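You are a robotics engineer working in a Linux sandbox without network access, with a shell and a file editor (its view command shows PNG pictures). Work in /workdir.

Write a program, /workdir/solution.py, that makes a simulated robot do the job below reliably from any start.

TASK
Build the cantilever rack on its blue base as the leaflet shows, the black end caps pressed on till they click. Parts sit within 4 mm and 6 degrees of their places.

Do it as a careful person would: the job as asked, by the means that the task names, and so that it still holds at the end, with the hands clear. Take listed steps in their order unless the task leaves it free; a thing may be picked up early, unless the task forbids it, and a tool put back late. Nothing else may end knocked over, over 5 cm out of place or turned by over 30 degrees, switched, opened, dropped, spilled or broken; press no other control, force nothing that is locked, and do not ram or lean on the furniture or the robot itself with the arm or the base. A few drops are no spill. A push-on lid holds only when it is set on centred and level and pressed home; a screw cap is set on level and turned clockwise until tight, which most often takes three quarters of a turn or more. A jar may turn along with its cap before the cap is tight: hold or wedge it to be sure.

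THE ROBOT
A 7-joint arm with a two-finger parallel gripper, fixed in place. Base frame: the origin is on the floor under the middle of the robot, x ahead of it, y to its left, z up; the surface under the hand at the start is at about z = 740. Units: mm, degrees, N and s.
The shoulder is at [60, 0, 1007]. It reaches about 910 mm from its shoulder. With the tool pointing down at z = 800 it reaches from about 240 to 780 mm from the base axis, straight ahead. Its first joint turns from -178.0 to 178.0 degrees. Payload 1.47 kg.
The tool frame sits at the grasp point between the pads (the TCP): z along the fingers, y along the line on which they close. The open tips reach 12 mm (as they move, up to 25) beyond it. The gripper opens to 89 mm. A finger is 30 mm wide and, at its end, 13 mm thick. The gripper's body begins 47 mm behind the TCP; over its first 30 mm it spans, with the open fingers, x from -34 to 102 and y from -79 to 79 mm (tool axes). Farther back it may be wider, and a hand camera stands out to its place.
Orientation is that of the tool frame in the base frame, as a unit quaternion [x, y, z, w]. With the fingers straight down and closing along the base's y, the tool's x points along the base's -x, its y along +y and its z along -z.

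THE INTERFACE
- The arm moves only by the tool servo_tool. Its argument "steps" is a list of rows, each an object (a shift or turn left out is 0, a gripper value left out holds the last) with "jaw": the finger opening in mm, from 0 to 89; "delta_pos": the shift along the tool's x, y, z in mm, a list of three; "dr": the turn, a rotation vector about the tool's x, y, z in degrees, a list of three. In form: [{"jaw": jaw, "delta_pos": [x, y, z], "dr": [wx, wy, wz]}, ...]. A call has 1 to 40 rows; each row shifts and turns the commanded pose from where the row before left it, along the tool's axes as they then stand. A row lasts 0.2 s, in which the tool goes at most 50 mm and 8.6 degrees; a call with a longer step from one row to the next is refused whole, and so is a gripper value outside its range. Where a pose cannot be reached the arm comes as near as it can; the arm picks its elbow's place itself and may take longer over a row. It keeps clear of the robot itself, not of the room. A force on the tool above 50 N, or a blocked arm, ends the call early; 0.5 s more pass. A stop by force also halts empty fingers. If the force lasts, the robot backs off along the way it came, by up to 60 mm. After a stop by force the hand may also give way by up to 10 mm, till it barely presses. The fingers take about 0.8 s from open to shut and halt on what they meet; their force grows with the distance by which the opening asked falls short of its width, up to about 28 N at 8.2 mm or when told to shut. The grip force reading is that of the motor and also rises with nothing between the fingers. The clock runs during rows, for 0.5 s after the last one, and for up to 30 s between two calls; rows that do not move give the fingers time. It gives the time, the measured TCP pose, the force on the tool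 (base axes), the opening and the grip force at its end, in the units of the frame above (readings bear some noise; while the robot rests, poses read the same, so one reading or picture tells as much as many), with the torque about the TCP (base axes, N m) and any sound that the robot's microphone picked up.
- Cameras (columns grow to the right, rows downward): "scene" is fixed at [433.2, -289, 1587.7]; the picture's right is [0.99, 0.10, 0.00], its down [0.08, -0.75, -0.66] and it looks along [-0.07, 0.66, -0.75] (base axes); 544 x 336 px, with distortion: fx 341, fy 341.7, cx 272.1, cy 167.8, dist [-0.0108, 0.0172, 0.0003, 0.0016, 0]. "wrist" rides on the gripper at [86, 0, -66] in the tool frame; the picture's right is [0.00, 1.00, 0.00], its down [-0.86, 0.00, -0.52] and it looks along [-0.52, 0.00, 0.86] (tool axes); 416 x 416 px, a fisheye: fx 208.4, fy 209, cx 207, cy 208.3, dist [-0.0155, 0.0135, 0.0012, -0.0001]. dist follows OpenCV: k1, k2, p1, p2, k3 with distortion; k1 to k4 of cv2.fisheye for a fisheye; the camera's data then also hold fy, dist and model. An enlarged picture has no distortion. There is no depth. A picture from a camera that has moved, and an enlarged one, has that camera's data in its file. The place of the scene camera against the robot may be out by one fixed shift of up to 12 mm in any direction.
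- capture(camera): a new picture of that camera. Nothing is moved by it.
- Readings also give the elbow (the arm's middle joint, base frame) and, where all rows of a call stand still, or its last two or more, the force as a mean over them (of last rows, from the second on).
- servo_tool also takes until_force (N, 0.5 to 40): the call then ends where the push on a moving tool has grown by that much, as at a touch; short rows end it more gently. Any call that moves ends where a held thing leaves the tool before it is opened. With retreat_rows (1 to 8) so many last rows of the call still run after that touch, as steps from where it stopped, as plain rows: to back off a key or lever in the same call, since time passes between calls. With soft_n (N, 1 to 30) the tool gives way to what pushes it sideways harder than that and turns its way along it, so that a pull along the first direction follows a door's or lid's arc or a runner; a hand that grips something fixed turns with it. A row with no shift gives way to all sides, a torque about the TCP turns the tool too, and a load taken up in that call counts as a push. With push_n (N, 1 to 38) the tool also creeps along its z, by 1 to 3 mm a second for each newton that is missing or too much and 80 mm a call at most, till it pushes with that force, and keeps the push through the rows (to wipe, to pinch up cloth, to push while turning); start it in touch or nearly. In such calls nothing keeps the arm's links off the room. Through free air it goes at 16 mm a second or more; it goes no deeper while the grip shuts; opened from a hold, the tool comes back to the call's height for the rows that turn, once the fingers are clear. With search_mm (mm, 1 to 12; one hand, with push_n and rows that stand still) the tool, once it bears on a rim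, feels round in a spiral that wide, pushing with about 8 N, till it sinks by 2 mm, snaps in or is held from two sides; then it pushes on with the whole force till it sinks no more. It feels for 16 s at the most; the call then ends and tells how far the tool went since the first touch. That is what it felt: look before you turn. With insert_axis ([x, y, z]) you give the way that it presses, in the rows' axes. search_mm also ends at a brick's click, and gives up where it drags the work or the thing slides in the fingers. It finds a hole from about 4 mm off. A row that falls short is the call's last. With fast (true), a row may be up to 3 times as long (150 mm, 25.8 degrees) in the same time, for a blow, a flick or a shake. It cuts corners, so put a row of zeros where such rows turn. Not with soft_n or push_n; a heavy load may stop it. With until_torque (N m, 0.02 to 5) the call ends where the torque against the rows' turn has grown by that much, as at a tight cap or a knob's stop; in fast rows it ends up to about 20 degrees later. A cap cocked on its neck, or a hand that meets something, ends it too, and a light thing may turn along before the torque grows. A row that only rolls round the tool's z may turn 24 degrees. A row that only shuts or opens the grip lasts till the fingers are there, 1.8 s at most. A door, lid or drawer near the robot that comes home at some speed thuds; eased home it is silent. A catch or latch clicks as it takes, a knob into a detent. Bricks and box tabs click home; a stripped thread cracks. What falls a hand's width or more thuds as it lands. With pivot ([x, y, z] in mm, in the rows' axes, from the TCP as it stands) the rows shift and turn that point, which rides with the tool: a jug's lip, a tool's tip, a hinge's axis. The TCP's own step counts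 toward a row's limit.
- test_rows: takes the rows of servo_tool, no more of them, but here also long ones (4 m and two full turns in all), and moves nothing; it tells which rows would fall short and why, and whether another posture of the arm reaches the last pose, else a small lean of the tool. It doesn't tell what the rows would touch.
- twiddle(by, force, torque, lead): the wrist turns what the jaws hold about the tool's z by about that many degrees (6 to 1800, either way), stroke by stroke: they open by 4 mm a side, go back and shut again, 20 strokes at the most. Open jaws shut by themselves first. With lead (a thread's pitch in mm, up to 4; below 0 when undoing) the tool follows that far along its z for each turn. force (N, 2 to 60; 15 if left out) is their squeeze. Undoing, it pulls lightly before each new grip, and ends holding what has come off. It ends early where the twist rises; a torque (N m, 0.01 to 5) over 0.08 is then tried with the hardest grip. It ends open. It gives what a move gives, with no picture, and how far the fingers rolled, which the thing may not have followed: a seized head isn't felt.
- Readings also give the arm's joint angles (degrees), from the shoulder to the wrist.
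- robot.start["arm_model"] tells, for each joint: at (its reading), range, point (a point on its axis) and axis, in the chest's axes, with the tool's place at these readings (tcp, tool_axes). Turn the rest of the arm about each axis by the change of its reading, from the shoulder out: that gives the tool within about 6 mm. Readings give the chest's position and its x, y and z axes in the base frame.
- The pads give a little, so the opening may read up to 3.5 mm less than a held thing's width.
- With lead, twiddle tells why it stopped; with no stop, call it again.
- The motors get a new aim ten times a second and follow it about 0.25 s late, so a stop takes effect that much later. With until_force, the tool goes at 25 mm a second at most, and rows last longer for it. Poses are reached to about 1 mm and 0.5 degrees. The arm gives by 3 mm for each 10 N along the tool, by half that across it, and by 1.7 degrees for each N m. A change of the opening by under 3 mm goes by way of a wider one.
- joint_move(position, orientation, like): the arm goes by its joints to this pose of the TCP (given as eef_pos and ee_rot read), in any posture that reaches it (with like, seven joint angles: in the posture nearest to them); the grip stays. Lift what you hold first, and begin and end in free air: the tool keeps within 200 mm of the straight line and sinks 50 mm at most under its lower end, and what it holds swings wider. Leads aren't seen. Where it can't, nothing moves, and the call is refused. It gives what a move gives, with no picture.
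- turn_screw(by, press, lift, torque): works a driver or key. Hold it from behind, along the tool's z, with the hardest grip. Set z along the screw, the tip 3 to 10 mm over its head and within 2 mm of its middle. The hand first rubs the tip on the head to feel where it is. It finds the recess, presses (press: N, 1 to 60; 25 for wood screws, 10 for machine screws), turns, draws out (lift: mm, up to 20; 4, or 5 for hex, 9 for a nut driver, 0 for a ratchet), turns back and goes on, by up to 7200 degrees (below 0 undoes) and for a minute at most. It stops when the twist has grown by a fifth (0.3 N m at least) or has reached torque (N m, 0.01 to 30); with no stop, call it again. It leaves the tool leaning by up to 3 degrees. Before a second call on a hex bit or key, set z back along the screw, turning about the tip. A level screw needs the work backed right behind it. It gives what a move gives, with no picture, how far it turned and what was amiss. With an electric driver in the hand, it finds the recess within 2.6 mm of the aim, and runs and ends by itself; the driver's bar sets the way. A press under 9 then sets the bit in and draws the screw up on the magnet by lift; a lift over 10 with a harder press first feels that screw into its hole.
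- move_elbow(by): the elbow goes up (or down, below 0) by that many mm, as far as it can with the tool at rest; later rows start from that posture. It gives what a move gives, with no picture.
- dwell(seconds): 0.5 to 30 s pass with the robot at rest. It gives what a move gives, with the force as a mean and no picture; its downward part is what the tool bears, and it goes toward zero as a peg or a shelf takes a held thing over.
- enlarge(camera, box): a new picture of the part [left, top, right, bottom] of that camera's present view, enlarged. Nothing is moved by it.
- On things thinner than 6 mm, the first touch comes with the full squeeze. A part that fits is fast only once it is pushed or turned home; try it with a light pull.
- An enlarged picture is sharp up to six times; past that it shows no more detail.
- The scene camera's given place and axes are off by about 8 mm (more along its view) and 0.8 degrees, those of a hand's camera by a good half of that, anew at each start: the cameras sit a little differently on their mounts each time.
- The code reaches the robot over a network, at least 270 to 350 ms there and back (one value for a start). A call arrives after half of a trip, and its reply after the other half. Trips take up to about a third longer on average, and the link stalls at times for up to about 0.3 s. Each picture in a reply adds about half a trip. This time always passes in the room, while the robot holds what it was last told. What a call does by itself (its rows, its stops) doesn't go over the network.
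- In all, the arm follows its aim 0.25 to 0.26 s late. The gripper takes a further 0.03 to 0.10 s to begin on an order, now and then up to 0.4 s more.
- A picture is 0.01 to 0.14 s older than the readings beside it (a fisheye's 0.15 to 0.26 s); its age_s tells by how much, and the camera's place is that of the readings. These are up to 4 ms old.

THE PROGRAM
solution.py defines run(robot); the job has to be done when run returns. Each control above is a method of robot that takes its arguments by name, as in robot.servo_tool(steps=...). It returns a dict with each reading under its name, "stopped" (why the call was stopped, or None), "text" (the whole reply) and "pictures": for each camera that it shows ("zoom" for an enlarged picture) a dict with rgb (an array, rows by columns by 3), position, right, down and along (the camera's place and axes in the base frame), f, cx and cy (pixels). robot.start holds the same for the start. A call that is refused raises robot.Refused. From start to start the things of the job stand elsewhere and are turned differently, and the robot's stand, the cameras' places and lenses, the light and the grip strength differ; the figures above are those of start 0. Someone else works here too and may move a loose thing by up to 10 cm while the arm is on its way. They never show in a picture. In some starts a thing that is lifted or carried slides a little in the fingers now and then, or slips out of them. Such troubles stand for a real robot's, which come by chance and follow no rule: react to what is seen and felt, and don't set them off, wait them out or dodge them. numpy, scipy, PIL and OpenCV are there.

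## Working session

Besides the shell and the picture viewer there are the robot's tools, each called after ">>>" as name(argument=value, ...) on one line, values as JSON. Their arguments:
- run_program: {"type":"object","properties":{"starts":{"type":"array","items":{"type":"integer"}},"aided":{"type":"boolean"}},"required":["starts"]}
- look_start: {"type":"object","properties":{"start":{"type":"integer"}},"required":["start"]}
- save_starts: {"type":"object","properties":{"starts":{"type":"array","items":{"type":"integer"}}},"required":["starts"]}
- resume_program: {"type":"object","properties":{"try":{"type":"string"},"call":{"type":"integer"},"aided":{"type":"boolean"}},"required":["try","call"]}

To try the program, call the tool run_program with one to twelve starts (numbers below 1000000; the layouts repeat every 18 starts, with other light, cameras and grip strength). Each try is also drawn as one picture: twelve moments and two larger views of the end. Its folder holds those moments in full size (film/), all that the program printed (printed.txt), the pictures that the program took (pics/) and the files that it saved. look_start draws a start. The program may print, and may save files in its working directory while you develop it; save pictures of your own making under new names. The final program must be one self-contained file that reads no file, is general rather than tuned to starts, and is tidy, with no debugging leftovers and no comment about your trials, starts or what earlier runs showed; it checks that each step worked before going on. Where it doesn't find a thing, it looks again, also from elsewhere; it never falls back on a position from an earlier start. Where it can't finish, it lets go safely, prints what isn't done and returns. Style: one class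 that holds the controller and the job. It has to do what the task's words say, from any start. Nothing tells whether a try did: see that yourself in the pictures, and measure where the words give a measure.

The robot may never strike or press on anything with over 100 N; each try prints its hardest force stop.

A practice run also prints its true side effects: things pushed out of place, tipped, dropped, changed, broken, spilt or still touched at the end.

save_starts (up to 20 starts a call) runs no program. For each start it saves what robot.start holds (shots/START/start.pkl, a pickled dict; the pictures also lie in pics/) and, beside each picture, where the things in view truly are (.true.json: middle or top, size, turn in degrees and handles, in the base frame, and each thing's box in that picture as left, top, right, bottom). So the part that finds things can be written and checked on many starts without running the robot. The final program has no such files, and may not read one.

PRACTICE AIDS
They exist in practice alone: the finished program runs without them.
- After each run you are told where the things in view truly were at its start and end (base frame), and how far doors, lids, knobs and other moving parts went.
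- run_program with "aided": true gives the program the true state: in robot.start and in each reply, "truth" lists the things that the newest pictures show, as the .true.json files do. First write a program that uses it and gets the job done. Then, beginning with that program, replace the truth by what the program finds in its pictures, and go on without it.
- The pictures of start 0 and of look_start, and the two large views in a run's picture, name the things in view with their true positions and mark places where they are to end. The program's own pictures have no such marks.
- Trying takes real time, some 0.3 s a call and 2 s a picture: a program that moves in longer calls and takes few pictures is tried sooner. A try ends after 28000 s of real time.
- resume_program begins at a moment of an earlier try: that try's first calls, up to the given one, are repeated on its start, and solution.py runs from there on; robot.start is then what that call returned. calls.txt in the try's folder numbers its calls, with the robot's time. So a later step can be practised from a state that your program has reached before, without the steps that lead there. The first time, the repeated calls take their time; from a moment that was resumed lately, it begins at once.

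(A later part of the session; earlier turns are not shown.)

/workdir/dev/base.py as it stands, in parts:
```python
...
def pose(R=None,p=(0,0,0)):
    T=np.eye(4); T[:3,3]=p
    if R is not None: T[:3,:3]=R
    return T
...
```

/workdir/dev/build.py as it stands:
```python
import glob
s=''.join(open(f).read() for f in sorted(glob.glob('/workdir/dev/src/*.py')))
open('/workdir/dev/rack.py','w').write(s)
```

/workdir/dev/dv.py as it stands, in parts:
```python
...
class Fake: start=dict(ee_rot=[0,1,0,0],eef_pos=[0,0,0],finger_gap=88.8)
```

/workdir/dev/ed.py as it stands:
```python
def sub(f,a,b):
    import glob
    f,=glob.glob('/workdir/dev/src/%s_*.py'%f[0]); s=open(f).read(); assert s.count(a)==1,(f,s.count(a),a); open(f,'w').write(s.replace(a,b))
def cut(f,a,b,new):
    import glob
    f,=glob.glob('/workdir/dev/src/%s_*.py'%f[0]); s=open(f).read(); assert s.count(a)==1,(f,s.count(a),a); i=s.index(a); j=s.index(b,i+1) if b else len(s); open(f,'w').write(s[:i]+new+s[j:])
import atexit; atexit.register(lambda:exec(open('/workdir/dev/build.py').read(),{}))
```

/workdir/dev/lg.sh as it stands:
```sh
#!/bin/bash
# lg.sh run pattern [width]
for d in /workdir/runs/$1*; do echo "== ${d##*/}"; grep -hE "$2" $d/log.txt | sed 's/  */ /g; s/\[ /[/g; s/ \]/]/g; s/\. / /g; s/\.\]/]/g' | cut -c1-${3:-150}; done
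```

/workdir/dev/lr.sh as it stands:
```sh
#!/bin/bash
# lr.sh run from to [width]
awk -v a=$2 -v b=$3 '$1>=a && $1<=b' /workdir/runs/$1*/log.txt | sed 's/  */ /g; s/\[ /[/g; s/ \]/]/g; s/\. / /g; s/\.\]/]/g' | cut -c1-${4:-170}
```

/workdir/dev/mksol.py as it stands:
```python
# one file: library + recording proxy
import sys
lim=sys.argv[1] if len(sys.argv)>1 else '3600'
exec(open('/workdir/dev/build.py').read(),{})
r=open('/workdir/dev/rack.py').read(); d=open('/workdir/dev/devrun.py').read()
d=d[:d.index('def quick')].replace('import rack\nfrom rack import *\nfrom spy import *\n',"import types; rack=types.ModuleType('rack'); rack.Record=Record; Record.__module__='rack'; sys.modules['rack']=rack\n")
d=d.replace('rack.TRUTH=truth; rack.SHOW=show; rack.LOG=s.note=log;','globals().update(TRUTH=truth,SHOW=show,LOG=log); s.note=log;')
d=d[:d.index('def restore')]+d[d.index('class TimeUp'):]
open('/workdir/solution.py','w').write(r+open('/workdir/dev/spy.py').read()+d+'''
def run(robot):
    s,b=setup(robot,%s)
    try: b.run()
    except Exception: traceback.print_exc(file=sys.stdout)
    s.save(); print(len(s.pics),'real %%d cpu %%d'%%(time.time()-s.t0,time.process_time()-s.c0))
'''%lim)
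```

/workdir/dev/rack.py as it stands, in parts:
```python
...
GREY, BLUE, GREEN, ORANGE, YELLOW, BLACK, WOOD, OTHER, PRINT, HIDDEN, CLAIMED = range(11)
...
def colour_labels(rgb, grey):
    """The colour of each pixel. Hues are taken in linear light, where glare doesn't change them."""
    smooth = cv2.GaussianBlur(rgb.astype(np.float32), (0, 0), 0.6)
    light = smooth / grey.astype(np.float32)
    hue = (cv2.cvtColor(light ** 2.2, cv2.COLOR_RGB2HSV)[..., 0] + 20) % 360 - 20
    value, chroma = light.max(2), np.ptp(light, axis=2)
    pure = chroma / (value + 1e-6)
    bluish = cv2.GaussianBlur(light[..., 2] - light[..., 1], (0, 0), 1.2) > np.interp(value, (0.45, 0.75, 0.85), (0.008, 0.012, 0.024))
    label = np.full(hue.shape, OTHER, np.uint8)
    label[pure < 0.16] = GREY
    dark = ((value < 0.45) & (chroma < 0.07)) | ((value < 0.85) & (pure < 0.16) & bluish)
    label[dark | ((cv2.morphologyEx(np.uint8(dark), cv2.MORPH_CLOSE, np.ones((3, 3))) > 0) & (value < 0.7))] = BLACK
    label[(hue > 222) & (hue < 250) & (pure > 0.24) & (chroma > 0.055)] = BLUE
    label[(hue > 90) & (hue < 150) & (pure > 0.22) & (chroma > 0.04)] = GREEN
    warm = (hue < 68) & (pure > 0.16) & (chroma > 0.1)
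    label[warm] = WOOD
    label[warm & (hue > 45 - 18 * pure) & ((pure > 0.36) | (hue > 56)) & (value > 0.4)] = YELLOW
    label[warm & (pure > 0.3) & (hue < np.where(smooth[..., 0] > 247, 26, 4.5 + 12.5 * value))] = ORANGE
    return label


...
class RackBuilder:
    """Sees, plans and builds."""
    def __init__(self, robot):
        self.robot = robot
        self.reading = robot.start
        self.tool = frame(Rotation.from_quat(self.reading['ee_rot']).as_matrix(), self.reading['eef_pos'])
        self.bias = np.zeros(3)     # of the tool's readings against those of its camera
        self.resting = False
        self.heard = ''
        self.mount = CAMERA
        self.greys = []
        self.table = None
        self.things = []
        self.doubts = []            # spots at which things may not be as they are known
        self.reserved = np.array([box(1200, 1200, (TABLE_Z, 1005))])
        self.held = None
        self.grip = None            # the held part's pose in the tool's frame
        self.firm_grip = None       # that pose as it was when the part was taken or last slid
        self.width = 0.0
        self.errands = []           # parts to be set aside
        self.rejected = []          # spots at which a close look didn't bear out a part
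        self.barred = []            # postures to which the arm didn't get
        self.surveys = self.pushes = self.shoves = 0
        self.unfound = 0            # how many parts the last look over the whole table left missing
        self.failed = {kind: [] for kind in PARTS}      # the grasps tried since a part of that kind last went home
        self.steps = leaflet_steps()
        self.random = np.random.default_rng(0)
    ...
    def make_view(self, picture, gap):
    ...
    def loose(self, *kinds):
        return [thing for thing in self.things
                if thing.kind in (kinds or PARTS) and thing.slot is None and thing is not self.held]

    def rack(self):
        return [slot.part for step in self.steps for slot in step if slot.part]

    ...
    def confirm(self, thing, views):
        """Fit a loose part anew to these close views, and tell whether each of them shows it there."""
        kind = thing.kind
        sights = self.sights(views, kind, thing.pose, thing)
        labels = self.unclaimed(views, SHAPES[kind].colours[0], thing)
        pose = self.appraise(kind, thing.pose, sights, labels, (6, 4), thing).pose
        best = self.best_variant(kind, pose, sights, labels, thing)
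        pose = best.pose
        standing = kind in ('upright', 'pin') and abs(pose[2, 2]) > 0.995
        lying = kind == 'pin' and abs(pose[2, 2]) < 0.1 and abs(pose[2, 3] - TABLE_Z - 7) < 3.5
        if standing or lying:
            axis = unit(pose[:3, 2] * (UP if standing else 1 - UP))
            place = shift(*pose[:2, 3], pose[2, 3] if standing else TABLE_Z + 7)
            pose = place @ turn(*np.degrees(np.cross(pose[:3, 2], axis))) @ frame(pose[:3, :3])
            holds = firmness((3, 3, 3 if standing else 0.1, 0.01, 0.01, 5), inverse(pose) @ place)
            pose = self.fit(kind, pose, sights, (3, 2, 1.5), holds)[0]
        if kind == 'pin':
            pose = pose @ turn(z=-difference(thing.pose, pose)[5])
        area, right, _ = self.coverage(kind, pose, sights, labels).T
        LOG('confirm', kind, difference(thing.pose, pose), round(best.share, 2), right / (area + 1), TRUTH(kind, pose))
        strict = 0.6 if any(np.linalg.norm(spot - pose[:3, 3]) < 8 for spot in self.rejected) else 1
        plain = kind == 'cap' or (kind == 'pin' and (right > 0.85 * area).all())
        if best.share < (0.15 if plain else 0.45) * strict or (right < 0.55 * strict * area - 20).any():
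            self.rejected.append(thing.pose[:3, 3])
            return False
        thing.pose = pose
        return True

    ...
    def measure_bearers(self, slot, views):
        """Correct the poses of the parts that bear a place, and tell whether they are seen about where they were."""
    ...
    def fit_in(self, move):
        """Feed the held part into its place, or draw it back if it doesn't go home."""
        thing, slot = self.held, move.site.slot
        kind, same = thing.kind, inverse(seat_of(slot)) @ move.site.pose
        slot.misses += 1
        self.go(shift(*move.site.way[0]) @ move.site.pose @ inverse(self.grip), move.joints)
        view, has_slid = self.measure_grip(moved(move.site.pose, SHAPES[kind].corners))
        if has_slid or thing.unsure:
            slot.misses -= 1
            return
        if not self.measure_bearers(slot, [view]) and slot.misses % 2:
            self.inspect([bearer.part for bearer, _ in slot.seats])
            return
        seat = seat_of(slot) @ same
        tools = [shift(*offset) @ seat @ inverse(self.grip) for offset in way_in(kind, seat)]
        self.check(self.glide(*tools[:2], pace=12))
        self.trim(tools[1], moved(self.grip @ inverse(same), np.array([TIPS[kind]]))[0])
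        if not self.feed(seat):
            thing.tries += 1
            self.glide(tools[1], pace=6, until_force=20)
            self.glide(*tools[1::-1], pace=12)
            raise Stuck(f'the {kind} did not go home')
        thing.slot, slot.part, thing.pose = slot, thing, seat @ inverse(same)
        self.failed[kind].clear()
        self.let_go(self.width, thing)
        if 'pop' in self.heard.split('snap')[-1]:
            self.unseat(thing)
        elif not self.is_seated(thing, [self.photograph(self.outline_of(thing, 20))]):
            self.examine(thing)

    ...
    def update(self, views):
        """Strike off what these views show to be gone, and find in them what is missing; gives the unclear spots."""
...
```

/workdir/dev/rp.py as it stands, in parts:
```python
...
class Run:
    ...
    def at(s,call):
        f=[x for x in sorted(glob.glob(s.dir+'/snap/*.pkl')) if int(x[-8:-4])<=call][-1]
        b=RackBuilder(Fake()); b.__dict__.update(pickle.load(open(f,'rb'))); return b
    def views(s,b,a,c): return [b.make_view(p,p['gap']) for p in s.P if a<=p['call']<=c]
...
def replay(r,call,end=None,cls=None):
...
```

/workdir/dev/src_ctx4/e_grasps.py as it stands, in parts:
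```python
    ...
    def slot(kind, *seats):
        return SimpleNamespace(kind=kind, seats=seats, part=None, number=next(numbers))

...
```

```bash
cd /workdir/dev; export OMP_NUM_THREADS=1 OPENBLAS_NUM_THREADS=1; cat > /tmp/e.py <<'E'
from ed import *
sub('d',"""    label[warm & (pure > 0.3) & (hue < np.where(smooth[..., 0] > 247, 26, 4.5 + 12.5 * value))] = ORANGE
""","""    label[warm & (pure > 0.3) & (hue < 4.5 + 12.5 * value)] = ORANGE
    label[warm & (pure > 0.2) & (value > 0.9) & (hue < np.interp(smooth[..., 0], (150, 200, 230, 247), (0, 20.5, 24.5, 26.5)))] = ORANGE
""")
sub('d','''"""The colour of each pixel. Hues are taken in linear light, where glare doesn't change them."""''','''"""The colour of each pixel. Hues are taken in linear light, where glare changes them least."""''')
sub('j',"""        strict = 0.6 if any(np.linalg.norm(spot - pose[:3, 3]) < 8 for spot in self.rejected) else 1
        plain = kind == 'cap' or (kind == 'pin' and (right > 0.85 * area).all())
        if best.share < (0.15 if plain else 0.45) * strict or (right < 0.55 * strict * area - 20).any():
""","""        again = any(np.linalg.norm(spot - pose[:3, 3]) < 8 for spot in self.rejected)
        strict = 0.6 if again else 1
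        plain = kind == 'cap' or (kind == 'pin' and (right > 0.85 * area).all())
        pale = (right < 0.55 * strict * area - 20).sum()
        if best.share < (0.15 if plain else 0.45) * strict or pale > (again and best.share > 0.5 and len(area) > 1):
""")
sub('k',"""        self.rejected = []
        self.take_stock""","""        self.rejected = [spot for k, spot in enumerate(self.rejected)
                         if all(np.linalg.norm(spot - other) > 10 for other in self.rejected[:k])]
        self.take_stock""")
sub('j',"""        if not self.measure_bearers(slot, [view]) and slot.misses % 2:""","""        if not self.measure_bearers(slot, [view]) and slot.misses % 2 != (kind == 'cap'):""")
E
PYTHONPATH=. python3 /tmp/e.py; cat > t46.py <<'E'
from rp import *
r=Run('027_start191')
b=replay(r,643,644)
rack.LOG=print
b=r.at(640); t=min(b.loose('arm'),key=lambda t:abs(t.pose[0,3]-282)); b.things.remove(t)
b.update(r.views(b,643,652)); print([(t.pose[:3,3].round()) for t in b.loose('arm')])
E
python3 t46.py | tail; timeout 500 python3 t22.py x | tail -2
```

```text
end
[array([ 499., -137.,  761.]), array([282., -86., 760.])]
372 168 608 e0 24.2 e 24.2 UNSURE arm  [ 5.63 -0.43 13.53 -3.74] 0.22 0.38 0.10 T[ -4.5   0.3 -23.8] tilt 3/2 ('shares', 'far', array([ 5.2, -0.2, 15.9, -3.1]), '0.73 0.12 cov 0.78>0.94')
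426 known 325 bad 19 >2.5 37 slid 54 unsure 2 cpu 0.5110859044201879
```

```bash
cd /workdir/dev; export OMP_NUM_THREADS=1 OPENBLAS_NUM_THREADS=1; python3 - <<'E' 2>&1 | tail -3
import os; os.chdir('/workdir/dev'); import sys; sys.path.insert(0,'.')
from rp import *
replay(Run('027_start191'),642,643)
E
python3 mksol.py 3300
```

```text
642 confirm arm [ 0.37  1.   -0.58  0.19 -1.05 -0.08] 0.89 [0.98 0.55] T[ 0.8 -0.4 -0.6] tilt 90/90
diverged at 643: servo_tool for joint_move
```

>>> run_program(starts=[195,196,222,200,209,211,197,201,202,205,206,207], aided=true)

```text
start 195: the program ran to its end; ended at 1157 s after 689 calls; force stops 0; side effects: none; picture: runs/028_start195/film.png
truly, at the start (base frame, mm): blue rack base middle [350.0, -270.0, 771.0], turned -90.0 degrees; blue upright middle [452.0, -548.0, 878.0], turned 39.0 degrees; blue upright middle [565.0, -638.0, 860.0], turned 96.0 degrees; orange arm middle [488.0, 131.0, 750.0], turned 40.0 degrees; yellow stop pin middle [232.0, -541.0, 759.0], turned 171.0 degrees; orange arm middle [217.0, -273.0, 750.0], turned 0.0 degrees; yellow stop pin middle [502.0, -427.0, 759.0], turned 95.0 degrees; orange arm middle [336.0, 120.0, 750.0], turned 150.0 degrees; yellow stop pin middle [582.0, -499.0, 759.0], turned -22.0 degrees; orange arm middle [454.0, -106.0, 774.0], turned 44.0 degrees; yellow stop pin middle [351.0, -671.0, 759.0], turned 16.0 degrees; orange arm middle [559.0, 65.0, 750.0], turned 176.0 degrees; yellow stop pin middle [339.0, -407.0, 759.0], turned -7.0 degrees; orange arm middle [384.0, -101.0, 759.0], turned 50.0 degrees; yellow stop pin middle [229.0, -508.0, 759.0], turned -131.0 degrees; green back tie middle [500.0, -281.0, 762.0], turned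 -98.0 degrees
truly, at the end (base frame, mm): blue rack base middle [350.0, -270.0, 771.0], turned -90.0 degrees; blue upright middle [399.0, -180.0, 882.0], turned -90.0 degrees; blue upright middle [399.0, -360.0, 882.0], turned -90.0 degrees; orange arm middle [338.0, -180.0, 798.0], turned -90.0 degrees; yellow stop pin middle [299.0, -180.0, 823.0], turned -122.0 degrees; orange arm middle [338.0, -360.0, 798.0], turned -90.0 degrees; yellow stop pin middle [298.0, -360.0, 901.0], turned 34.0 degrees; orange arm middle [337.0, -361.0, 876.0], turned -90.0 degrees; yellow stop pin middle [296.0, -361.0, 979.0], turned 23.0 degrees; orange arm middle [336.0, -360.0, 954.0], turned -90.0 degrees; yellow stop pin middle [297.0, -180.0, 979.0], turned -44.0 degrees; orange arm middle [337.0, -180.0, 876.0], turned -90.0 degrees; yellow stop pin middle [298.0, -180.0, 901.0], turned -47.0 degrees; orange arm middle [337.0, -180.0, 954.0], turned -90.0 degrees; yellow stop pin middle [299.0, -360.0, 823.0], turned -138.0 degrees; green back tie middle [420.0, -270.0, 817.0], turned -90.0 degrees
The rack is built.
146 real 1327 cpu 74

start 196: the program ran to its end; ended at 1791 s after 993 calls; force stops 0; side effects: none; picture: runs/028_start196/film.png
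truly, at the start (base frame, mm): blue rack base middle [163.0, 414.0, 771.0], turned -2.0 degrees; blue upright middle [398.0, 671.0, 860.0], turned -146.0 degrees; blue upright middle [613.0, 455.0, 763.0], turned -86.0 degrees; orange arm middle [-202.0, 351.0, 750.0], turned -169.0 degrees; yellow stop pin middle [545.0, 512.0, 759.0], turned 71.0 degrees; orange arm middle [-119.0, 419.0, 759.0], turned 12.0 degrees; yellow stop pin middle [546.0, 399.0, 759.0], turned -163.0 degrees; orange arm middle [3.0, 428.0, 759.0], turned -142.0 degrees; yellow stop pin middle [397.0, 307.0, 759.0], turned -158.0 degrees; orange arm middle [-132.0, 506.0, 774.0], turned -143.0 degrees; yellow stop pin middle [622.0, 392.0, 759.0], turned -90.0 degrees; orange arm middle [-8.0, 274.0, 761.0], turned 96.0 degrees; yellow stop pin middle [582.0, 273.0, 759.0], turned -77.0 degrees; orange arm middle [-207.0, 582.0, 750.0], turned 8.0 degrees; yellow stop pin middle [409.0, 472.0, 759.0], turned -94.0 degrees; green back tie middle [182.0, 541.0, 762.0], turned 1.0 degrees
truly, at the end (base frame, mm): blue rack base middle [163.0, 414.0, 771.0], turned -2.0 degrees; blue upright middle [75.0, 465.0, 882.0], turned -2.0 degrees; blue upright middle [255.0, 460.0, 882.0], turned -2.0 degrees; orange arm middle [253.0, 398.0, 876.0], turned -2.0 degrees; yellow stop pin middle [72.0, 363.0, 979.0], turned 145.0 degrees; orange arm middle [253.0, 398.0, 954.0], turned -2.0 degrees; yellow stop pin middle [253.0, 358.0, 979.0], turned -110.0 degrees; orange arm middle [72.0, 404.0, 876.0], turned -2.0 degrees; yellow stop pin middle [252.0, 359.0, 901.0], turned -32.0 degrees; orange arm middle [253.0, 399.0, 798.0], turned -2.0 degrees; yellow stop pin middle [72.0, 364.0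, 901.0], turned -104.0 degrees; orange arm middle [72.0, 403.0, 954.0], turned -2.0 degrees; yellow stop pin middle [252.0, 360.0, 823.0], turned -23.0 degrees; orange arm middle [73.0, 404.0, 798.0], turned -2.0 degrees; yellow stop pin middle [71.0, 365.0, 823.0], turned -38.0 degrees; green back tie middle [165.0, 482.0, 917.0], turned -2.0 degrees
The rack is built.
198 real 1903 cpu 148

start 222: the program ran to its end; ended at 1388 s after 789 calls; force stops 0; side effects: none; picture: runs/028_start222/film.png
truly, at the start (base frame, mm): blue rack base middle [337.0, 273.0, 771.0], turned -42.0 degrees; blue upright middle [427.0, 393.0, 780.0], turned -139.0 degrees; blue upright middle [540.0, 163.0, 860.0], turned 49.0 degrees; orange arm middle [32.0, 513.0, 750.0], turned -176.0 degrees; orange arm middle [267.0, 422.0, 753.0], turned 145.0 degrees; yellow stop pin middle [547.0, -27.0, 759.0], turned 43.0 degrees; orange arm middle [203.0, 425.0, 774.0], turned -43.0 degrees; yellow stop pin middle [467.0, 317.0, 759.0], turned 39.0 degrees; orange arm middle [172.0, 679.0, 750.0], turned -4.0 degrees; yellow stop pin middle [432.0, 123.0, 765.0], turned -27.0 degrees; orange arm middle [182.0, 509.0, 773.0], turned -40.0 degrees; yellow stop pin middle [311.0, 143.0, 759.0], turned 28.0 degrees; orange arm middle [154.0, 352.0, 751.0], turned 65.0 degrees; green back tie middle [637.0, 371.0, 747.0], turned -40.0 degrees; green back tie middle [425.0, 477.0, 762.0], turned -44.0 degrees; black end cap middle [671.0, 21.0, 750.0], turned 139.0 degrees
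truly, at the end (base frame, mm): blue rack base middle [337.0, 273.0, 771.0], turned -42.0 degrees; blue upright middle [436.0, 249.0, 882.0], turned -42.0 degrees; blue upright middle [303.0, 370.0, 882.0], turned -42.0 degrees; orange arm middle [262.0, 324.0, 798.0], turned -42.0 degrees; yellow stop pin middle [236.0, 295.0, 823.0], turned 121.0 degrees; orange arm middle [261.0, 323.0, 954.0], turned -42.0 degrees; yellow stop pin middle [235.0, 294.0, 901.0], turned 70.0 degrees; orange arm middle [395.0, 203.0, 876.0], turned -42.0 degrees; yellow stop pin middle [369.0, 174.0, 901.0], turned -165.0 degrees; orange arm middle [261.0, 324.0, 876.0], turned -42.0 degrees; yellow stop pin middle [368.0, 175.0, 823.0], turned -85.0 degrees; orange arm middle [396.0, 204.0, 798.0], turned -42.0 degrees; yellow stop pin middle [234.0, 294.0, 979.0], turned -128.0 degrees; orange arm middle [394.0, 203.0, 954.0], turned -42.0 degrees; yellow stop pin middle [368.0, 173.0, 979.0], turned 179.0 degrees; green back tie middle [383.0, 324.0, 917.0], turned -42.0 degrees
The rack is built.
169 real 1587 cpu 109

start 200: the program ran to its end; ended at 1425 s after 788 calls; force stops 0; side effects: none; picture: runs/028_start200/film.png
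truly, at the start (base frame, mm): blue rack base middle [332.0, 375.0, 771.0], turned -45.0 degrees; blue upright middle [487.0, 172.0, 785.0], turned -29.0 degrees; blue upright middle [595.0, 84.0, 860.0], turned 33.0 degrees; orange arm middle [148.0, 434.0, 759.0], turned 45.0 degrees; orange arm middle [79.0, 650.0, 750.0], turned -7.0 degrees; yellow stop pin middle [279.0, 265.0, 759.0], turned -27.0 degrees; orange arm middle [173.0, 720.0, 755.0], turned -140.0 degrees; yellow stop pin middle [568.0, 460.0, 759.0], turned -169.0 degrees; orange arm middle [341.0, 589.0, 750.0], turned -36.0 degrees; yellow stop pin middle [221.0, 308.0, 759.0], turned -79.0 degrees; orange arm middle [193.0, 577.0, 759.0], turned 141.0 degrees; yellow stop pin middle [682.0, 176.0, 759.0], turned -97.0 degrees; orange arm middle [197.0, 504.0, 759.0], turned 144.0 degrees; yellow stop pin middle [610.0, 31.0, 759.0], turned -112.0 degrees; green back tie middle [660.0, 376.0, 747.0], turned -31.0 degrees; green back tie middle [466.0, 509.0, 762.0], turned -45.0 degrees
truly, at the end (base frame, mm): blue rack base middle [332.0, 375.0, 771.0], turned -45.0 degrees; blue upright middle [430.0, 346.0, 882.0], turned -45.0 degrees; blue upright middle [303.0, 473.0, 882.0], turned -45.0 degrees; orange arm middle [387.0, 302.0, 876.0], turned -45.0 degrees; yellow stop pin middle [231.0, 400.0, 979.0], turned 1.0 degrees; orange arm middle [260.0, 430.0, 798.0], turned -45.0 degrees; yellow stop pin middle [359.0, 273.0, 979.0], turned 164.0 degrees; orange arm middle [388.0, 303.0, 798.0], turned -45.0 degrees; yellow stop pin middle [233.0, 402.0, 823.0], turned -168.0 degrees; orange arm middle [386.0, 301.0, 954.0], turned -45.0 degrees; yellow stop pin middle [359.0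, 275.0, 901.0], turned -104.0 degrees; orange arm middle [260.0, 429.0, 876.0], turned -45.0 degrees; yellow stop pin middle [360.0, 275.0, 823.0], turned -80.0 degrees; orange arm middle [259.0, 429.0, 954.0], turned -45.0 degrees; yellow stop pin middle [232.0, 401.0, 901.0], turned -145.0 degrees; green back tie middle [381.0, 423.0, 917.0], turned -45.0 degrees
The rack is built.
169 real 1611 cpu 110

start 209: the program ran to its end; ended at 1303 s after 761 calls; force stops 0; side effects: none; picture: runs/028_start209/film.png
truly, at the start (base frame, mm): blue rack base middle [350.0, -270.0, 771.0], turned -90.0 degrees; blue upright middle [447.0, -416.0, 860.0], turned -9.0 degrees; blue upright middle [661.0, -377.0, 764.0], turned 179.0 degrees; orange arm middle [498.0, -138.0, 760.0], turned -72.0 degrees; yellow stop pin middle [236.0, -619.0, 759.0], turned -164.0 degrees; orange arm middle [217.0, -136.0, 750.0], turned -8.0 degrees; yellow stop pin middle [475.0, -658.0, 759.0], turned -12.0 degrees; orange arm middle [281.0, -87.0, 759.0], turned 71.0 degrees; yellow stop pin middle [239.0, -653.0, 759.0], turned -21.0 degrees; orange arm middle [470.0, 51.0, 770.0], turned 51.0 degrees; yellow stop pin middle [495.0, -418.0, 759.0], turned -163.0 degrees; orange arm middle [356.0, 96.0, 750.0], turned -87.0 degrees; yellow stop pin middle [239.0, -358.0, 759.0], turned 144.0 degrees; orange arm middle [516.0, -90.0, 771.0], turned -99.0 degrees; yellow stop pin middle [412.0, -573.0, 759.0], turned -170.0 degrees; green back tie middle [478.0, -269.0, 762.0], turned -95.0 degrees
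truly, at the end (base frame, mm): blue rack base middle [350.0, -270.0, 771.0], turned -90.0 degrees; blue upright middle [399.0, -180.0, 882.0], turned -90.0 degrees; blue upright middle [399.0, -360.0, 882.0], turned -90.0 degrees; orange arm middle [336.0, -180.0, 954.0], turned -90.0 degrees; yellow stop pin middle [299.0, -360.0, 823.0], turned 154.0 degrees; orange arm middle [337.0, -360.0, 876.0], turned -90.0 degrees; yellow stop pin middle [297.0, -180.0, 979.0], turned 175.0 degrees; orange arm middle [336.0, -360.0, 954.0], turned -90.0 degrees; yellow stop pin middle [299.0, -180.0, 823.0], turned 0.0 degrees; orange arm middle [338.0, -360.0, 798.0], turned -90.0 degrees; yellow stop pin middle [298.0, -181.0, 901.0], turned -159.0 degrees; orange arm middle [337.0, -180.0, 876.0], turned -90.0 degrees; yellow stop pin middle [297.0, -360.0, 979.0], turned 161.0 degrees; orange arm middle [338.0, -180.0, 798.0], turned -90.0 degrees; yellow stop pin middle [298.0, -361.0, 901.0], turned -125.0 degrees; green back tie middle [419.0, -270.0, 917.0], turned -90.0 degrees
The rack is built.
163 real 1430 cpu 80

start 211: the program ran to its end; ended at 431 s after 247 calls; force stops 0; side effects: cant arm is still touched; picture: runs/028_start211/film.png
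truly, at the start (base frame, mm): blue rack base middle [277.0, 412.0, 771.0], turned -1.0 degrees; blue upright middle [557.0, 466.0, 860.0], turned 159.0 degrees; blue upright middle [665.0, 439.0, 860.0], turned -164.0 degrees; orange arm middle [-104.0, 425.0, 755.0], turned 92.0 degrees; yellow stop pin middle [678.0, 288.0, 759.0], turned 169.0 degrees; orange arm middle [-52.0, 311.0, 759.0], turned 107.0 degrees; yellow stop pin middle [447.0, 661.0, 759.0], turned -71.0 degrees; orange arm middle [59.0, 310.0, 755.0], turned 78.0 degrees; yellow stop pin middle [309.0, 294.0, 759.0], turned 41.0 degrees; orange arm middle [12.0, 548.0, 762.0], turned -161.0 degrees; yellow stop pin middle [532.0, 313.0, 759.0], turned -90.0 degrees; orange arm middle [-129.0, 527.0, 750.0], turned 174.0 degrees; yellow stop pin middle [609.0, 394.0, 759.0], turned -126.0 degrees; orange arm middle [102.0, 533.0, 762.0], turned 140.0 degrees; yellow stop pin middle [366.0, 288.0, 759.0], turned -92.0 degrees; green back tie middle [271.0, 534.0, 762.0], turned -1.0 degrees
truly, at the end (base frame, mm): blue rack base middle [277.0, 412.0, 771.0], turned -1.0 degrees; blue upright middle [557.0, 466.0, 860.0], turned 159.0 degrees; blue upright middle [665.0, 439.0, 860.0], turned -164.0 degrees; orange arm middle [-105.0, 426.0, 755.0], turned 93.0 degrees; yellow stop pin middle [678.0, 288.0, 759.0], turned 169.0 degrees; orange arm middle [-52.0, 313.0, 759.0], turned 96.0 degrees; yellow stop pin middle [447.0, 661.0, 759.0], turned -71.0 degrees; orange arm middle [-240.0, 318.0, 789.0], turned -47.0 degrees; yellow stop pin middle [309.0, 294.0, 759.0], turned 41.0 degrees; orange arm middle [-66.0, 584.0, 750.0], turned 153.0 degrees; yellow stop pin middle [532.0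, 313.0, 759.0], turned -90.0 degrees; orange arm middle [-129.0, 527.0, 750.0], turned 174.0 degrees; yellow stop pin middle [609.0, 394.0, 759.0], turned -126.0 degrees; orange arm middle [198.0, 291.0, 1206.0], turned -36.0 degrees; yellow stop pin middle [366.0, 288.0, 759.0], turned -92.0 degrees; green back tie middle [271.0, 534.0, 762.0], turned -1.0 degrees
Trouble: there is no room to set the arm down.
Not done. Still to be fitted: upright, upright, tie, tie, arm, arm, pin, pin, arm, arm, pin, pin, arm, arm, pin, pin, cap, cap.
67 real 435 cpu 57

start 197: the program ran to its end; ended at 1282 s after 714 calls; force stops 0; side effects: none; picture: runs/028_start197/film.png
truly, at the start (base frame, mm): blue rack base middle [447.0, 177.0, 771.0], turned -93.0 degrees; blue upright middle [364.0, -36.0, 773.0], turned -86.0 degrees; blue upright middle [578.0, 32.0, 860.0], turned 42.0 degrees; orange arm middle [513.0, 480.0, 765.0], turned -131.0 degrees; yellow stop pin middle [438.0, 35.0, 759.0], turned 117.0 degrees; orange arm middle [327.0, 416.0, 757.0], turned -1.0 degrees; yellow stop pin middle [512.0, -287.0, 759.0], turned -56.0 degrees; orange arm middle [323.0, 321.0, 750.0], turned 129.0 degrees; yellow stop pin middle [684.0, -117.0, 759.0], turned 45.0 degrees; orange arm middle [404.0, 571.0, 750.0], turned -114.0 degrees; yellow stop pin middle [503.0, -171.0, 759.0], turned -141.0 degrees; orange arm middle [662.0, 409.0, 750.0], turned 172.0 degrees; yellow stop pin middle [342.0, -78.0, 759.0], turned -171.0 degrees; orange arm middle [486.0, 344.0, 772.0], turned 176.0 degrees; yellow stop pin middle [329.0, -154.0, 759.0], turned -56.0 degrees; green back tie middle [725.0, 131.0, 747.0], turned 56.0 degrees
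truly, at the end (base frame, mm): blue rack base middle [447.0, 177.0, 771.0], turned -93.0 degrees; blue upright middle [491.0, 85.0, 882.0], turned -93.0 degrees; blue upright middle [500.0, 265.0, 882.0], turned -93.0 degrees; orange arm middle [430.0, 89.0, 798.0], turned -93.0 degrees; yellow stop pin middle [389.0, 90.0, 979.0], turned -68.0 degrees; orange arm middle [438.0, 268.0, 876.0], turned -93.0 degrees; yellow stop pin middle [399.0, 270.0, 823.0], turned -102.0 degrees; orange arm middle [430.0, 88.0, 876.0], turned -93.0 degrees; yellow stop pin middle [399.0, 270.0, 901.0], turned -31.0 degrees; orange arm middle [439.0, 268.0, 798.0], turned -93.0 degrees; yellow stop pin middle [391.0, 91.0, 823.0], turned 172.0 degrees; orange arm middle [429.0, 88.0, 954.0], turned -93.0 degrees; yellow stop pin middle [398.0, 269.0, 979.0], turned 93.0 degrees; orange arm middle [437.0, 268.0, 954.0], turned -93.0 degrees; yellow stop pin middle [390.0, 90.0, 901.0], turned 77.0 degrees; green back tie middle [515.0, 174.0, 917.0], turned -93.0 degrees
The rack is built.
148 real 1381 cpu 71

start 201: the program ran to its end; ended at 1607 s after 878 calls; force stops 0; side effects: none; picture: runs/028_start201/film.png
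truly, at the start (base frame, mm): blue rack base middle [135.0, 453.0, 771.0], turned -3.0 degrees; blue upright middle [507.0, 450.0, 860.0], turned -45.0 degrees; blue upright middle [413.0, 356.0, 860.0], turned -169.0 degrees; orange arm middle [-193.0, 408.0, 763.0], turned 23.0 degrees; yellow stop pin middle [498.0, 550.0, 759.0], turned -97.0 degrees; orange arm middle [-304.0, 528.0, 750.0], turned -173.0 degrees; yellow stop pin middle [453.0, 515.0, 759.0], turned 44.0 degrees; orange arm middle [-112.0, 455.0, 774.0], turned -3.0 degrees; yellow stop pin middle [497.0, 337.0, 759.0], turned -99.0 degrees; orange arm middle [-38.0, 336.0, 750.0], turned 83.0 degrees; yellow stop pin middle [316.0, 337.0, 759.0], turned 137.0 degrees; orange arm middle [-167.0, 570.0, 774.0], turned 140.0 degrees; yellow stop pin middle [437.0, 410.0, 759.0], turned -71.0 degrees; orange arm middle [-32.0, 624.0, 763.0], turned 28.0 degrees; yellow stop pin middle [217.0, 325.0, 759.0], turned 98.0 degrees; green back tie middle [228.0, 715.0, 747.0], turned -76.0 degrees
truly, at the end (base frame, mm): blue rack base middle [135.0, 453.0, 771.0], turned -3.0 degrees; blue upright middle [48.0, 507.0, 882.0], turned -3.0 degrees; blue upright middle [228.0, 496.0, 882.0], turned -4.0 degrees; orange arm middle [44.0, 445.0, 954.0], turned -3.0 degrees; yellow stop pin middle [222.0, 395.0, 979.0], turned -1.0 degrees; orange arm middle [44.0, 446.0, 876.0], turned -3.0 degrees; yellow stop pin middle [41.0, 406.0, 901.0], turned 74.0 degrees; orange arm middle [224.0, 435.0, 876.0], turned -4.0 degrees; yellow stop pin middle [42.0, 406.0, 823.0], turned -41.0 degrees; orange arm middle [224.0, 435.0, 798.0], turned -4.0 degrees; yellow stop pin middle [221.0, 396.0, 823.0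], turned -95.0 degrees; orange arm middle [45.0, 446.0, 798.0], turned -3.0 degrees; yellow stop pin middle [221.0, 395.0, 901.0], turned 54.0 degrees; orange arm middle [224.0, 434.0, 954.0], turned -4.0 degrees; yellow stop pin middle [42.0, 405.0, 979.0], turned -157.0 degrees; green back tie middle [139.0, 521.0, 917.0], turned -3.0 degrees
The rack is built.
170 real 1733 cpu 92

start 202: the program ran to its end; ended at 2539 s after 1466 calls; force stops 0; side effects: cant pin on the floor; cant tie on the floor; picture: runs/028_start202/film.png
truly, at the start (base frame, mm): blue rack base middle [245.0, 393.0, 771.0], turned -11.0 degrees; blue upright middle [683.0, 520.0, 860.0], turned 31.0 degrees; blue upright middle [517.0, 502.0, 878.0], turned -161.0 degrees; orange arm middle [-59.0, 323.0, 755.0], turned 99.0 degrees; yellow stop pin middle [455.0, 469.0, 759.0], turned 1.0 degrees; orange arm middle [15.0, 476.0, 765.0], turned 5.0 degrees; yellow stop pin middle [487.0, 296.0, 759.0], turned 9.0 degrees; orange arm middle [-21.0, 585.0, 755.0], turned -106.0 degrees; yellow stop pin middle [400.0, 526.0, 759.0], turned -33.0 degrees; orange arm middle [-119.0, 392.0, 750.0], turned 103.0 degrees; yellow stop pin middle [646.0, 412.0, 759.0], turned 142.0 degrees; orange arm middle [-104.0, 470.0, 750.0], turned 45.0 degrees; yellow stop pin middle [570.0, 311.0, 759.0], turned 17.0 degrees; orange arm middle [92.0, 604.0, 763.0], turned 102.0 degrees; yellow stop pin middle [397.0, 287.0, 759.0], turned -52.0 degrees; green back tie middle [412.0, 665.0, 747.0], turned -90.0 degrees
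truly, at the end (base frame, mm): blue rack base middle [245.0, 393.0, 771.0], turned -11.0 degrees; blue upright middle [342.0, 426.0, 882.0], turned -11.0 degrees; blue upright middle [166.0, 459.0, 882.0], turned -11.0 degrees; orange arm middle [-59.0, 323.0, 755.0], turned 99.0 degrees; yellow stop pin middle [455.0, 469.0, 759.0], turned 1.0 degrees; orange arm middle [15.0, 476.0, 765.0], turned 5.0 degrees; orange arm middle [-21.0, 585.0, 755.0], turned -106.0 degrees; yellow stop pin middle [400.0, 526.0, 759.0], turned -33.0 degrees; orange arm middle [-119.0, 392.0, 750.0], turned 103.0 degrees; yellow stop pin middle [646.0, 412.0, 759.0], turned 142.0 degrees; orange arm middle [-104.0, 470.0, 750.0], turned 45.0 degrees; yellow stop pin middle [570.0, 311.0, 759.0], turned 17.0 degrees; orange arm middle [92.0, 604.0, 763.0], turned 102.0 degrees; yellow stop pin middle [397.0, 287.0, 759.0], turned -52.0 degrees; green back tie middle [258.0, 462.0, 816.0], turned -11.0 degrees; green back tie middle [388.0, 44.0, 7.0], turned 91.0 degrees
Not done. Still to be fitted: tie, arm, arm, pin, pin, arm, arm, pin, pin, arm, arm, pin, pin, cap, cap.
378 real 2395 cpu 366

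start 205: the program ran to its end; ended at 291 s after 190 calls; force stops 0; side effects: none; picture: runs/028_start205/film.png
truly, at the start (base frame, mm): blue rack base middle [360.0, 361.0, 771.0], turned -179.0 degrees; blue upright middle [619.0, 167.0, 860.0], turned 34.0 degrees; blue upright middle [417.0, 220.0, 860.0], turned -35.0 degrees; orange arm middle [395.0, 727.0, 750.0], turned 158.0 degrees; yellow stop pin middle [347.0, 236.0, 759.0], turned -126.0 degrees; orange arm middle [331.0, 600.0, 759.0], turned 47.0 degrees; yellow stop pin middle [705.0, 169.0, 759.0], turned 107.0 degrees; orange arm middle [396.0, 574.0, 774.0], turned 27.0 degrees; yellow stop pin middle [636.0, 0.0, 759.0], turned 122.0 degrees; orange arm middle [519.0, 676.0, 750.0], turned 6.0 degrees; yellow stop pin middle [388.0, 7.0, 759.0], turned -144.0 degrees; orange arm middle [522.0, 569.0, 774.0], turned -90.0 degrees; yellow stop pin middle [680.0, 341.0, 759.0], turned -68.0 degrees; orange arm middle [523.0, 513.0, 774.0], turned -90.0 degrees; yellow stop pin middle [461.0, -135.0, 759.0], turned 179.0 degrees; green back tie middle [513.0, 323.0, 762.0], turned 95.0 degrees
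truly, at the end (base frame, mm): blue rack base middle [360.0, 361.0, 771.0], turned -179.0 degrees; blue upright middle [619.0, 167.0, 860.0], turned 34.0 degrees; blue upright middle [417.0, 220.0, 860.0], turned -35.0 degrees; orange arm middle [395.0, 727.0, 750.0], turned 158.0 degrees; yellow stop pin middle [347.0, 236.0, 759.0], turned -126.0 degrees; orange arm middle [331.0, 600.0, 759.0], turned 47.0 degrees; yellow stop pin middle [705.0, 169.0, 759.0], turned 107.0 degrees; orange arm middle [396.0, 574.0, 774.0], turned 27.0 degrees; yellow stop pin middle [636.0, 0.0, 759.0], turned 122.0 degrees; orange arm middle [519.0, 676.0, 750.0], turned 6.0 degrees; yellow stop pin middle [388.0, 7.0, 759.0], turned -144.0 degrees; orange arm middle [522.0, 569.0, 774.0], turned -90.0 degrees; yellow stop pin middle [680.0, 341.0, 759.0], turned -68.0 degrees; orange arm middle [523.0, 513.0, 774.0], turned -90.0 degrees; yellow stop pin middle [461.0, -135.0, 759.0], turned 179.0 degrees; green back tie middle [513.0, 323.0, 762.0], turned 95.0 degrees
Trouble: the base is not in sight.
Not done. Still to be fitted: upright, upright, tie, tie, arm, arm, pin, pin, arm, arm, pin, pin, arm, arm, pin, pin, cap, cap.
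62 real 265 cpu 22

start 206: the program ran to its end; ended at 1677 s after 889 calls; force stops 0; side effects: none; picture: runs/028_start206/film.png
truly, at the start (base frame, mm): blue rack base middle [507.0, 226.0, 771.0], turned -87.0 degrees; blue upright middle [547.0, -153.0, 860.0], turned 35.0 degrees; blue upright middle [611.0, 192.0, 765.0], turned 159.0 degrees; orange arm middle [562.0, 548.0, 765.0], turned -95.0 degrees; yellow stop pin middle [394.0, 262.0, 759.0], turned -116.0 degrees; orange arm middle [467.0, 645.0, 755.0], turned -81.0 degrees; yellow stop pin middle [612.0, -193.0, 759.0], turned -78.0 degrees; orange arm middle [409.0, 491.0, 759.0], turned 98.0 degrees; yellow stop pin middle [406.0, 91.0, 759.0], turned -84.0 degrees; orange arm middle [689.0, 598.0, 750.0], turned 2.0 degrees; yellow stop pin middle [537.0, 344.0, 747.0], turned 101.0 degrees; orange arm middle [577.0, 476.0, 774.0], turned -112.0 degrees; yellow stop pin middle [731.0, -64.0, 759.0], turned 84.0 degrees; orange arm middle [555.0, 379.0, 754.0], turned 89.0 degrees; yellow stop pin middle [395.0, 227.0, 759.0], turned 81.0 degrees; green back tie middle [788.0, 129.0, 747.0], turned -104.0 degrees
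truly, at the end (base frame, mm): blue rack base middle [506.0, 225.0, 771.0], turned -86.0 degrees; blue upright middle [549.0, 318.0, 882.0], turned -86.0 degrees; blue upright middle [561.0, 138.0, 882.0], turned -86.0 degrees; orange arm middle [488.0, 314.0, 876.0], turned -86.0 degrees; yellow stop pin middle [448.0, 311.0, 901.0], turned -145.0 degrees; orange arm middle [500.0, 134.0, 876.0], turned -86.0 degrees; yellow stop pin middle [460.0, 131.0, 901.0], turned -37.0 degrees; orange arm middle [499.0, 134.0, 954.0], turned -86.0 degrees; yellow stop pin middle [448.0, 311.0, 979.0], turned -128.0 degrees; orange arm middle [501.0, 134.0, 798.0], turned -86.0 degrees; yellow stop pin middle [459.0, 131.0, 979.0], turned 8.0 degrees; orange arm middle [488.0, 314.0, 798.0], turned -86.0 degrees; yellow stop pin middle [461.0, 132.0, 823.0], turned 119.0 degrees; orange arm middle [487.0, 313.0, 954.0], turned -86.0 degrees; yellow stop pin middle [449.0, 311.0, 823.0], turned 29.0 degrees; green back tie middle [575.0, 229.0, 917.0], turned -86.0 degrees
The rack is built.
186 real 1875 cpu 155

start 207: the program ran to its end; ended at 1833 s after 1066 calls; force stops 0; side effects: none; picture: runs/028_start207/film.png
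truly, at the start (base frame, mm): blue rack base middle [312.0, 279.0, 771.0], turned 44.0 degrees; blue upright middle [420.0, 190.0, 860.0], turned 157.0 degrees; blue upright middle [752.0, 353.0, 763.0], turned 137.0 degrees; orange arm middle [112.0, 417.0, 755.0], turned 136.0 degrees; yellow stop pin middle [584.0, 57.0, 759.0], turned 31.0 degrees; orange arm middle [231.0, 487.0, 755.0], turned -132.0 degrees; yellow stop pin middle [510.0, -29.0, 759.0], turned 83.0 degrees; orange arm middle [199.0, 354.0, 750.0], turned 111.0 degrees; yellow stop pin middle [648.0, 24.0, 759.0], turned -143.0 degrees; orange arm middle [223.0, 706.0, 750.0], turned 22.0 degrees; yellow stop pin middle [534.0, 271.0, 759.0], turned 150.0 degrees; orange arm middle [172.0, 603.0, 759.0], turned 131.0 degrees; yellow stop pin middle [681.0, 53.0, 759.0], turned 10.0 degrees; orange arm middle [292.0, 551.0, 759.0], turned 148.0 degrees; yellow stop pin middle [328.0, 445.0, 759.0], turned -126.0 degrees; green back tie middle [431.0, 403.0, 762.0], turned -45.0 degrees
truly, at the end (base frame, mm): blue rack base middle [312.0, 279.0, 771.0], turned 44.0 degrees; blue upright middle [343.0, 377.0, 882.0], turned 44.0 degrees; blue upright middle [213.0, 252.0, 882.0], turned 44.0 degrees; orange arm middle [386.0, 333.0, 798.0], turned 44.0 degrees; yellow stop pin middle [413.0, 304.0, 901.0], turned 79.0 degrees; orange arm middle [255.0, 208.0, 798.0], turned 44.0 degrees; yellow stop pin middle [284.0, 180.0, 901.0], turned 110.0 degrees; orange arm middle [386.0, 332.0, 876.0], turned 44.0 degrees; yellow stop pin middle [414.0, 303.0, 979.0], turned -72.0 degrees; orange arm middle [386.0, 332.0, 954.0], turned 44.0 degrees; yellow stop pin middle [413.0, 305.0,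 823.0], turned -138.0 degrees; orange arm middle [256.0, 208.0, 876.0], turned 44.0 degrees; yellow stop pin middle [282.0, 180.0, 823.0], turned 30.0 degrees; orange arm middle [257.0, 207.0, 954.0], turned 44.0 degrees; yellow stop pin middle [285.0, 179.0, 979.0], turned -148.0 degrees; green back tie middle [264.0, 329.0, 917.0], turned 44.0 degrees
The rack is built.
243 real 1855 cpu 115
```

```bash
cd /workdir/dev; ./lr.sh 028_start211 100 250 190; echo; ./lr.sh 028_start205 0 250 190; echo; ./lg.sh 028_start202 "STUCK|ODD|REFUSED|errand|UNSEAT|examine|SLID|END|shoved" 160 | head -40
```

```text
115 137s mount [0.9 1.8 -4.3 -0 -0.1 -0.3] T[-1.2 -0.1 0.3] tilt 0/0
124 242s search [678 504 746] []
124 242s stock [] [('cap', array([580., 294., 750]), ''), ('cap', array([682., 503., 750]), '')]
124 257s errand tie [333.7 668.1 747.8]
124 259s plan tie 4.8 [334 668 748] [0 21 13] [-0 -1 0] [68 66 -0 48 -0 66 -56] 
131 266s confirm tie [0.3 -0.1 -0 0.3 -0.1 -0] 0.9 [1 1] T?
131 267s holder tie holder 0.36 0.36 True [0.7 -0.1]
133 269s trim 1 [0.2 -0.8 -0] [0.1 -0.1 0.1]
134 270s took [-0.7 -0.3 0 0.1 -0.1 0.1] 15.1 26.8
138 275s grip tie [-0.5 -0.3 -0.4 0.4] 0.73 0.78 0.92 T?
143 283s grip tie [-0.6 -0.3 -0.5 0.3] 0.71 0.75 0.94 T?
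145 288s down [0.1 0.5 0.4 0.3 0.3 -0.2] [0.1 -0.2 -1.9]
147 290s errand arm [100.3 533.1 761.4]
147 293s plan arm 21.5 [90 551 761] [0 -22 35] [-0 0.3 -1] [71 60 0 60 29 94 60] ASKEW
154 299s confirm arm [-0.6 -0 1.2 -0 0.2 -0.1] 0.54 [0.7 1] T[-1.1 0.3 0.5] tilt 31/31
157 302s trim 2 [-0.3 -0.8 0.1] [-0.2 -0.2 0.4]
158 303s took [-0.2 0.7 0.4 -0.2 -0.2 0.4] 14.3 15.5
160 305s STUCK the fingers shut at 14 mm on the arm
160 307s plan arm 28.5 [97 536 763] [0 2 41] [-0 0.3 -1] [72 54 -0 68 29 92 60] ASKEW
173 317s search [100.9 533.3 762.5] []
173 317s errand arm [11 548.3 762.7]
173 324s plan arm 0.1 [11 548 763] [-33 20 22] [-0 -0.3 -1] [87 41 -0 88 12 67 -146] 
180 332s confirm arm [1.2 -4.5 2.2 -1 0.5 -2.7] 0.91 [1 1] T[0.2 -0.4 0.9] tilt 31/31
180 342s plan arm 0.0 [8 553 763] [-33 24 19] [-0.1 -0.4 -0.9] [89 33 -0 103 10 50 -131] 
187 350s confirm arm [0.1 -0.1 -0.4 -0 0 0] 0.94 [1 1] T[-0 -0.5 0.5] tilt 31/31
199 362s search [-82.5 569.3 762.5] []
199 363s errand arm [57.8 309.5 754.6]
199 364s plan arm 7.4 [58 309 755] [0 -51 36] [-0 0.5 -0.9] [31 15 20 147 48 58 -156] 
206 370s confirm arm [1 -0.7 0 0.3 2.6 -0.3] 0.85 [1 0.9] T[-1.4 -1.7 -0.6] tilt 21/21
206 371s plan arm 9.3 [59 310 754] [0 -46 41] [-0 0.3 -1] [61 5 0 151 45 50 35] 
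213 376s confirm arm [1.5 0.5 0.8 0 -3.2 0.1] 0.87 [0.9 1] T[-1.2 -0.1 0.2] tilt 21/21
216 378s trim 2 [0.4 -0.1 -0.3] [-0.3 0.1 -0]
217 379s took [0.5 0 -0.1 -0.3 0.1 -0] 19.9 26.6
221 388s shares far [-0.2 0.1 0.1 -0.3] 1.01 0.75 cov 0.80>0.80
221 388s grip arm [-0.3 0.1 0.2 -0.1] 0.99 1.01 0.82 T[-1.1 0 -0.1] tilt 21/21 G[-32 -0 52]
226 398s grip arm [-0.3 -0.1 -0.1 0.3] 0.99 1.00 0.93 T[-0.4 0.3 0.1] tilt 90/90 G[-33 -0 51]
228 404s down [-0.3 0.3 -0.5 -0 -0.3 -0.1] [0.9 -0.6 0.4]
230 412s errand arm [78.6 593 750.7]
230 413s plan arm 3.6 [79 593 751] [22 2 13] [-1 0.3 -0] [84 36 -0 102 22 44 -106] 
237 419s confirm arm [0.2 0.1 0.3 -0.1 1.4 0.1] 0.83 [1 1] T[-0.6 -0.3 1] tilt 89/90
239 422s trim 1 [-0.2 0.2 -0.1] [-0.2 0.4 -0.1]
240 423s took [0.2 0.2 0.1 -0.2 0.4 -0.1] 19.9 26.9
244 427s grip arm [0 -0.5 0.3 1.1] 0.93 0.99 0.87 T[1 -0.6 -0] tilt 89/90 G[-8 13 21]
244 427s STUCK there is no room to set the arm down
244 427s STUCK there is no room to set the arm down
244 428s STUCK there is no room to set the arm down
244 428s STUCK there is no room to set the arm down
244 428s STUCK there is no room to set the arm down
244 428s STUCK there is no room to set the arm down
244 428s STUCK there is no room to set the arm down
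244 428s STUCK there is no room to set the arm down
244 428s STUCK there is no room to set the arm down
244 428s STUCK there is no room to set the arm down
244 428s STUCK there is no room to set the arm down
244 428s STUCK there is no room to set the arm down
244 428s STUCK there is no room to set the arm down
244 428s STUCK there is no room to set the arm down
244 428s STUCK there is no room to set the arm down
244 428s STUCK there is no room to set the arm down
244 429s STUCK there is no room to set the arm down
244 429s STUCK there is no room to set the arm down
244 429s STUCK there is no room to set the arm down
244 429s STUCK there is no room to set the arm down
244 429s STUCK there is no room to set the arm down
244 429s STUCK there is no room to set the arm down
244 429s STUCK there is no room to set the arm down
244 429s STUCK there is no room to set the arm down
244 429s STUCK there is no room to set the arm down
244 429s END ['upright', 'upright']


== 028_start202
222 400s grip tie SLID [-8.4 -0.2 5.6 10.3] 0.11 0.55 0.87 T?
261 454s grip tie SLID [-1.1 -0.4 5.3 4.5] 0.45 0.72 0.92 T?
272 470s grip tie SLID [-0.7 0.1 0 3.7] 0.38 0.71 0.91 T?
311 519s grip tie SLID [-4.1 -0.1 1.8 -0.8] 0.50 0.69 0.81 T?
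320 532s grip tie SLID [-2.5 0.1 0.3 1.5] 0.37 0.66 0.88 T?
407 822s grip tie SLID [1.9 -0.3 4.2 5.6] 0.40 0.68 0.79 T?
462 995s REFUSED 462 joint_move it found no way there; nothing moved [38 40 0 93 -130 55 -34]
522 1093s ODD {'heard': 'thud'}
522 1093s STUCK the tie slipped out of the fingers
523 1094s ODD {'heard': 'thud, thud'}
1463 2389s END ['tie']
```

```bash
cd /workdir/dev; export OMP_NUM_THREADS=1 OPENBLAS_NUM_THREADS=1; cat > t49.py <<'E'
from rp import *
r=Run('028_start205'); b=RackBuilder(Fake())
PAL=np.array([[128,128,128],[0,0,255],[0,200,0],[255,100,0],[255,255,0],[0,0,0],[160,120,60],[255,0,255],[255,255,255],[0,255,255],[0,255,255]],np.uint8)
V=[b.make_view(p,p['gap']) for p in r.P]
print([p['call'] for p in r.P]); print(np.array(b.greys)[[0,1,2,3,5,10,20,-1]])
ims=[np.vstack([cv2.resize(r.P[k]['rgb'],(320,320)),cv2.resize(PAL[V[k].label],(320,320),interpolation=0)]) for k in (0,1,2,7,10)]
cv2.imwrite('/tmp/m.png',np.hstack(ims)[...,::-1])
E
python3 t49.py
```

```text
[4, 7, 10, 13, 16, 20, 23, 26, 29, 32, 35, 38, 41, 44, 47, 50, 53, 56, 59, 62, 65, 68, 71, 74, 77, 80, 84, 88, 91, 94, 97, 100, 103, 106, 109, 112, 115, 118, 121, 124, 127, 130, 133, 136, 139, 142, 145, 148, 151, 154, 157, 160, 163, 166, 169, 172, 175, 178, 181, 184, 187, 190]
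[[254. 254. 254.]
 [254. 254. 254.]
 [254. 254. 254.]
 [254. 254. 254.]
 [255. 255. 254.]
 [255. 255. 254.]
 [255. 255. 254.]
 [254. 254. 254.]]
```

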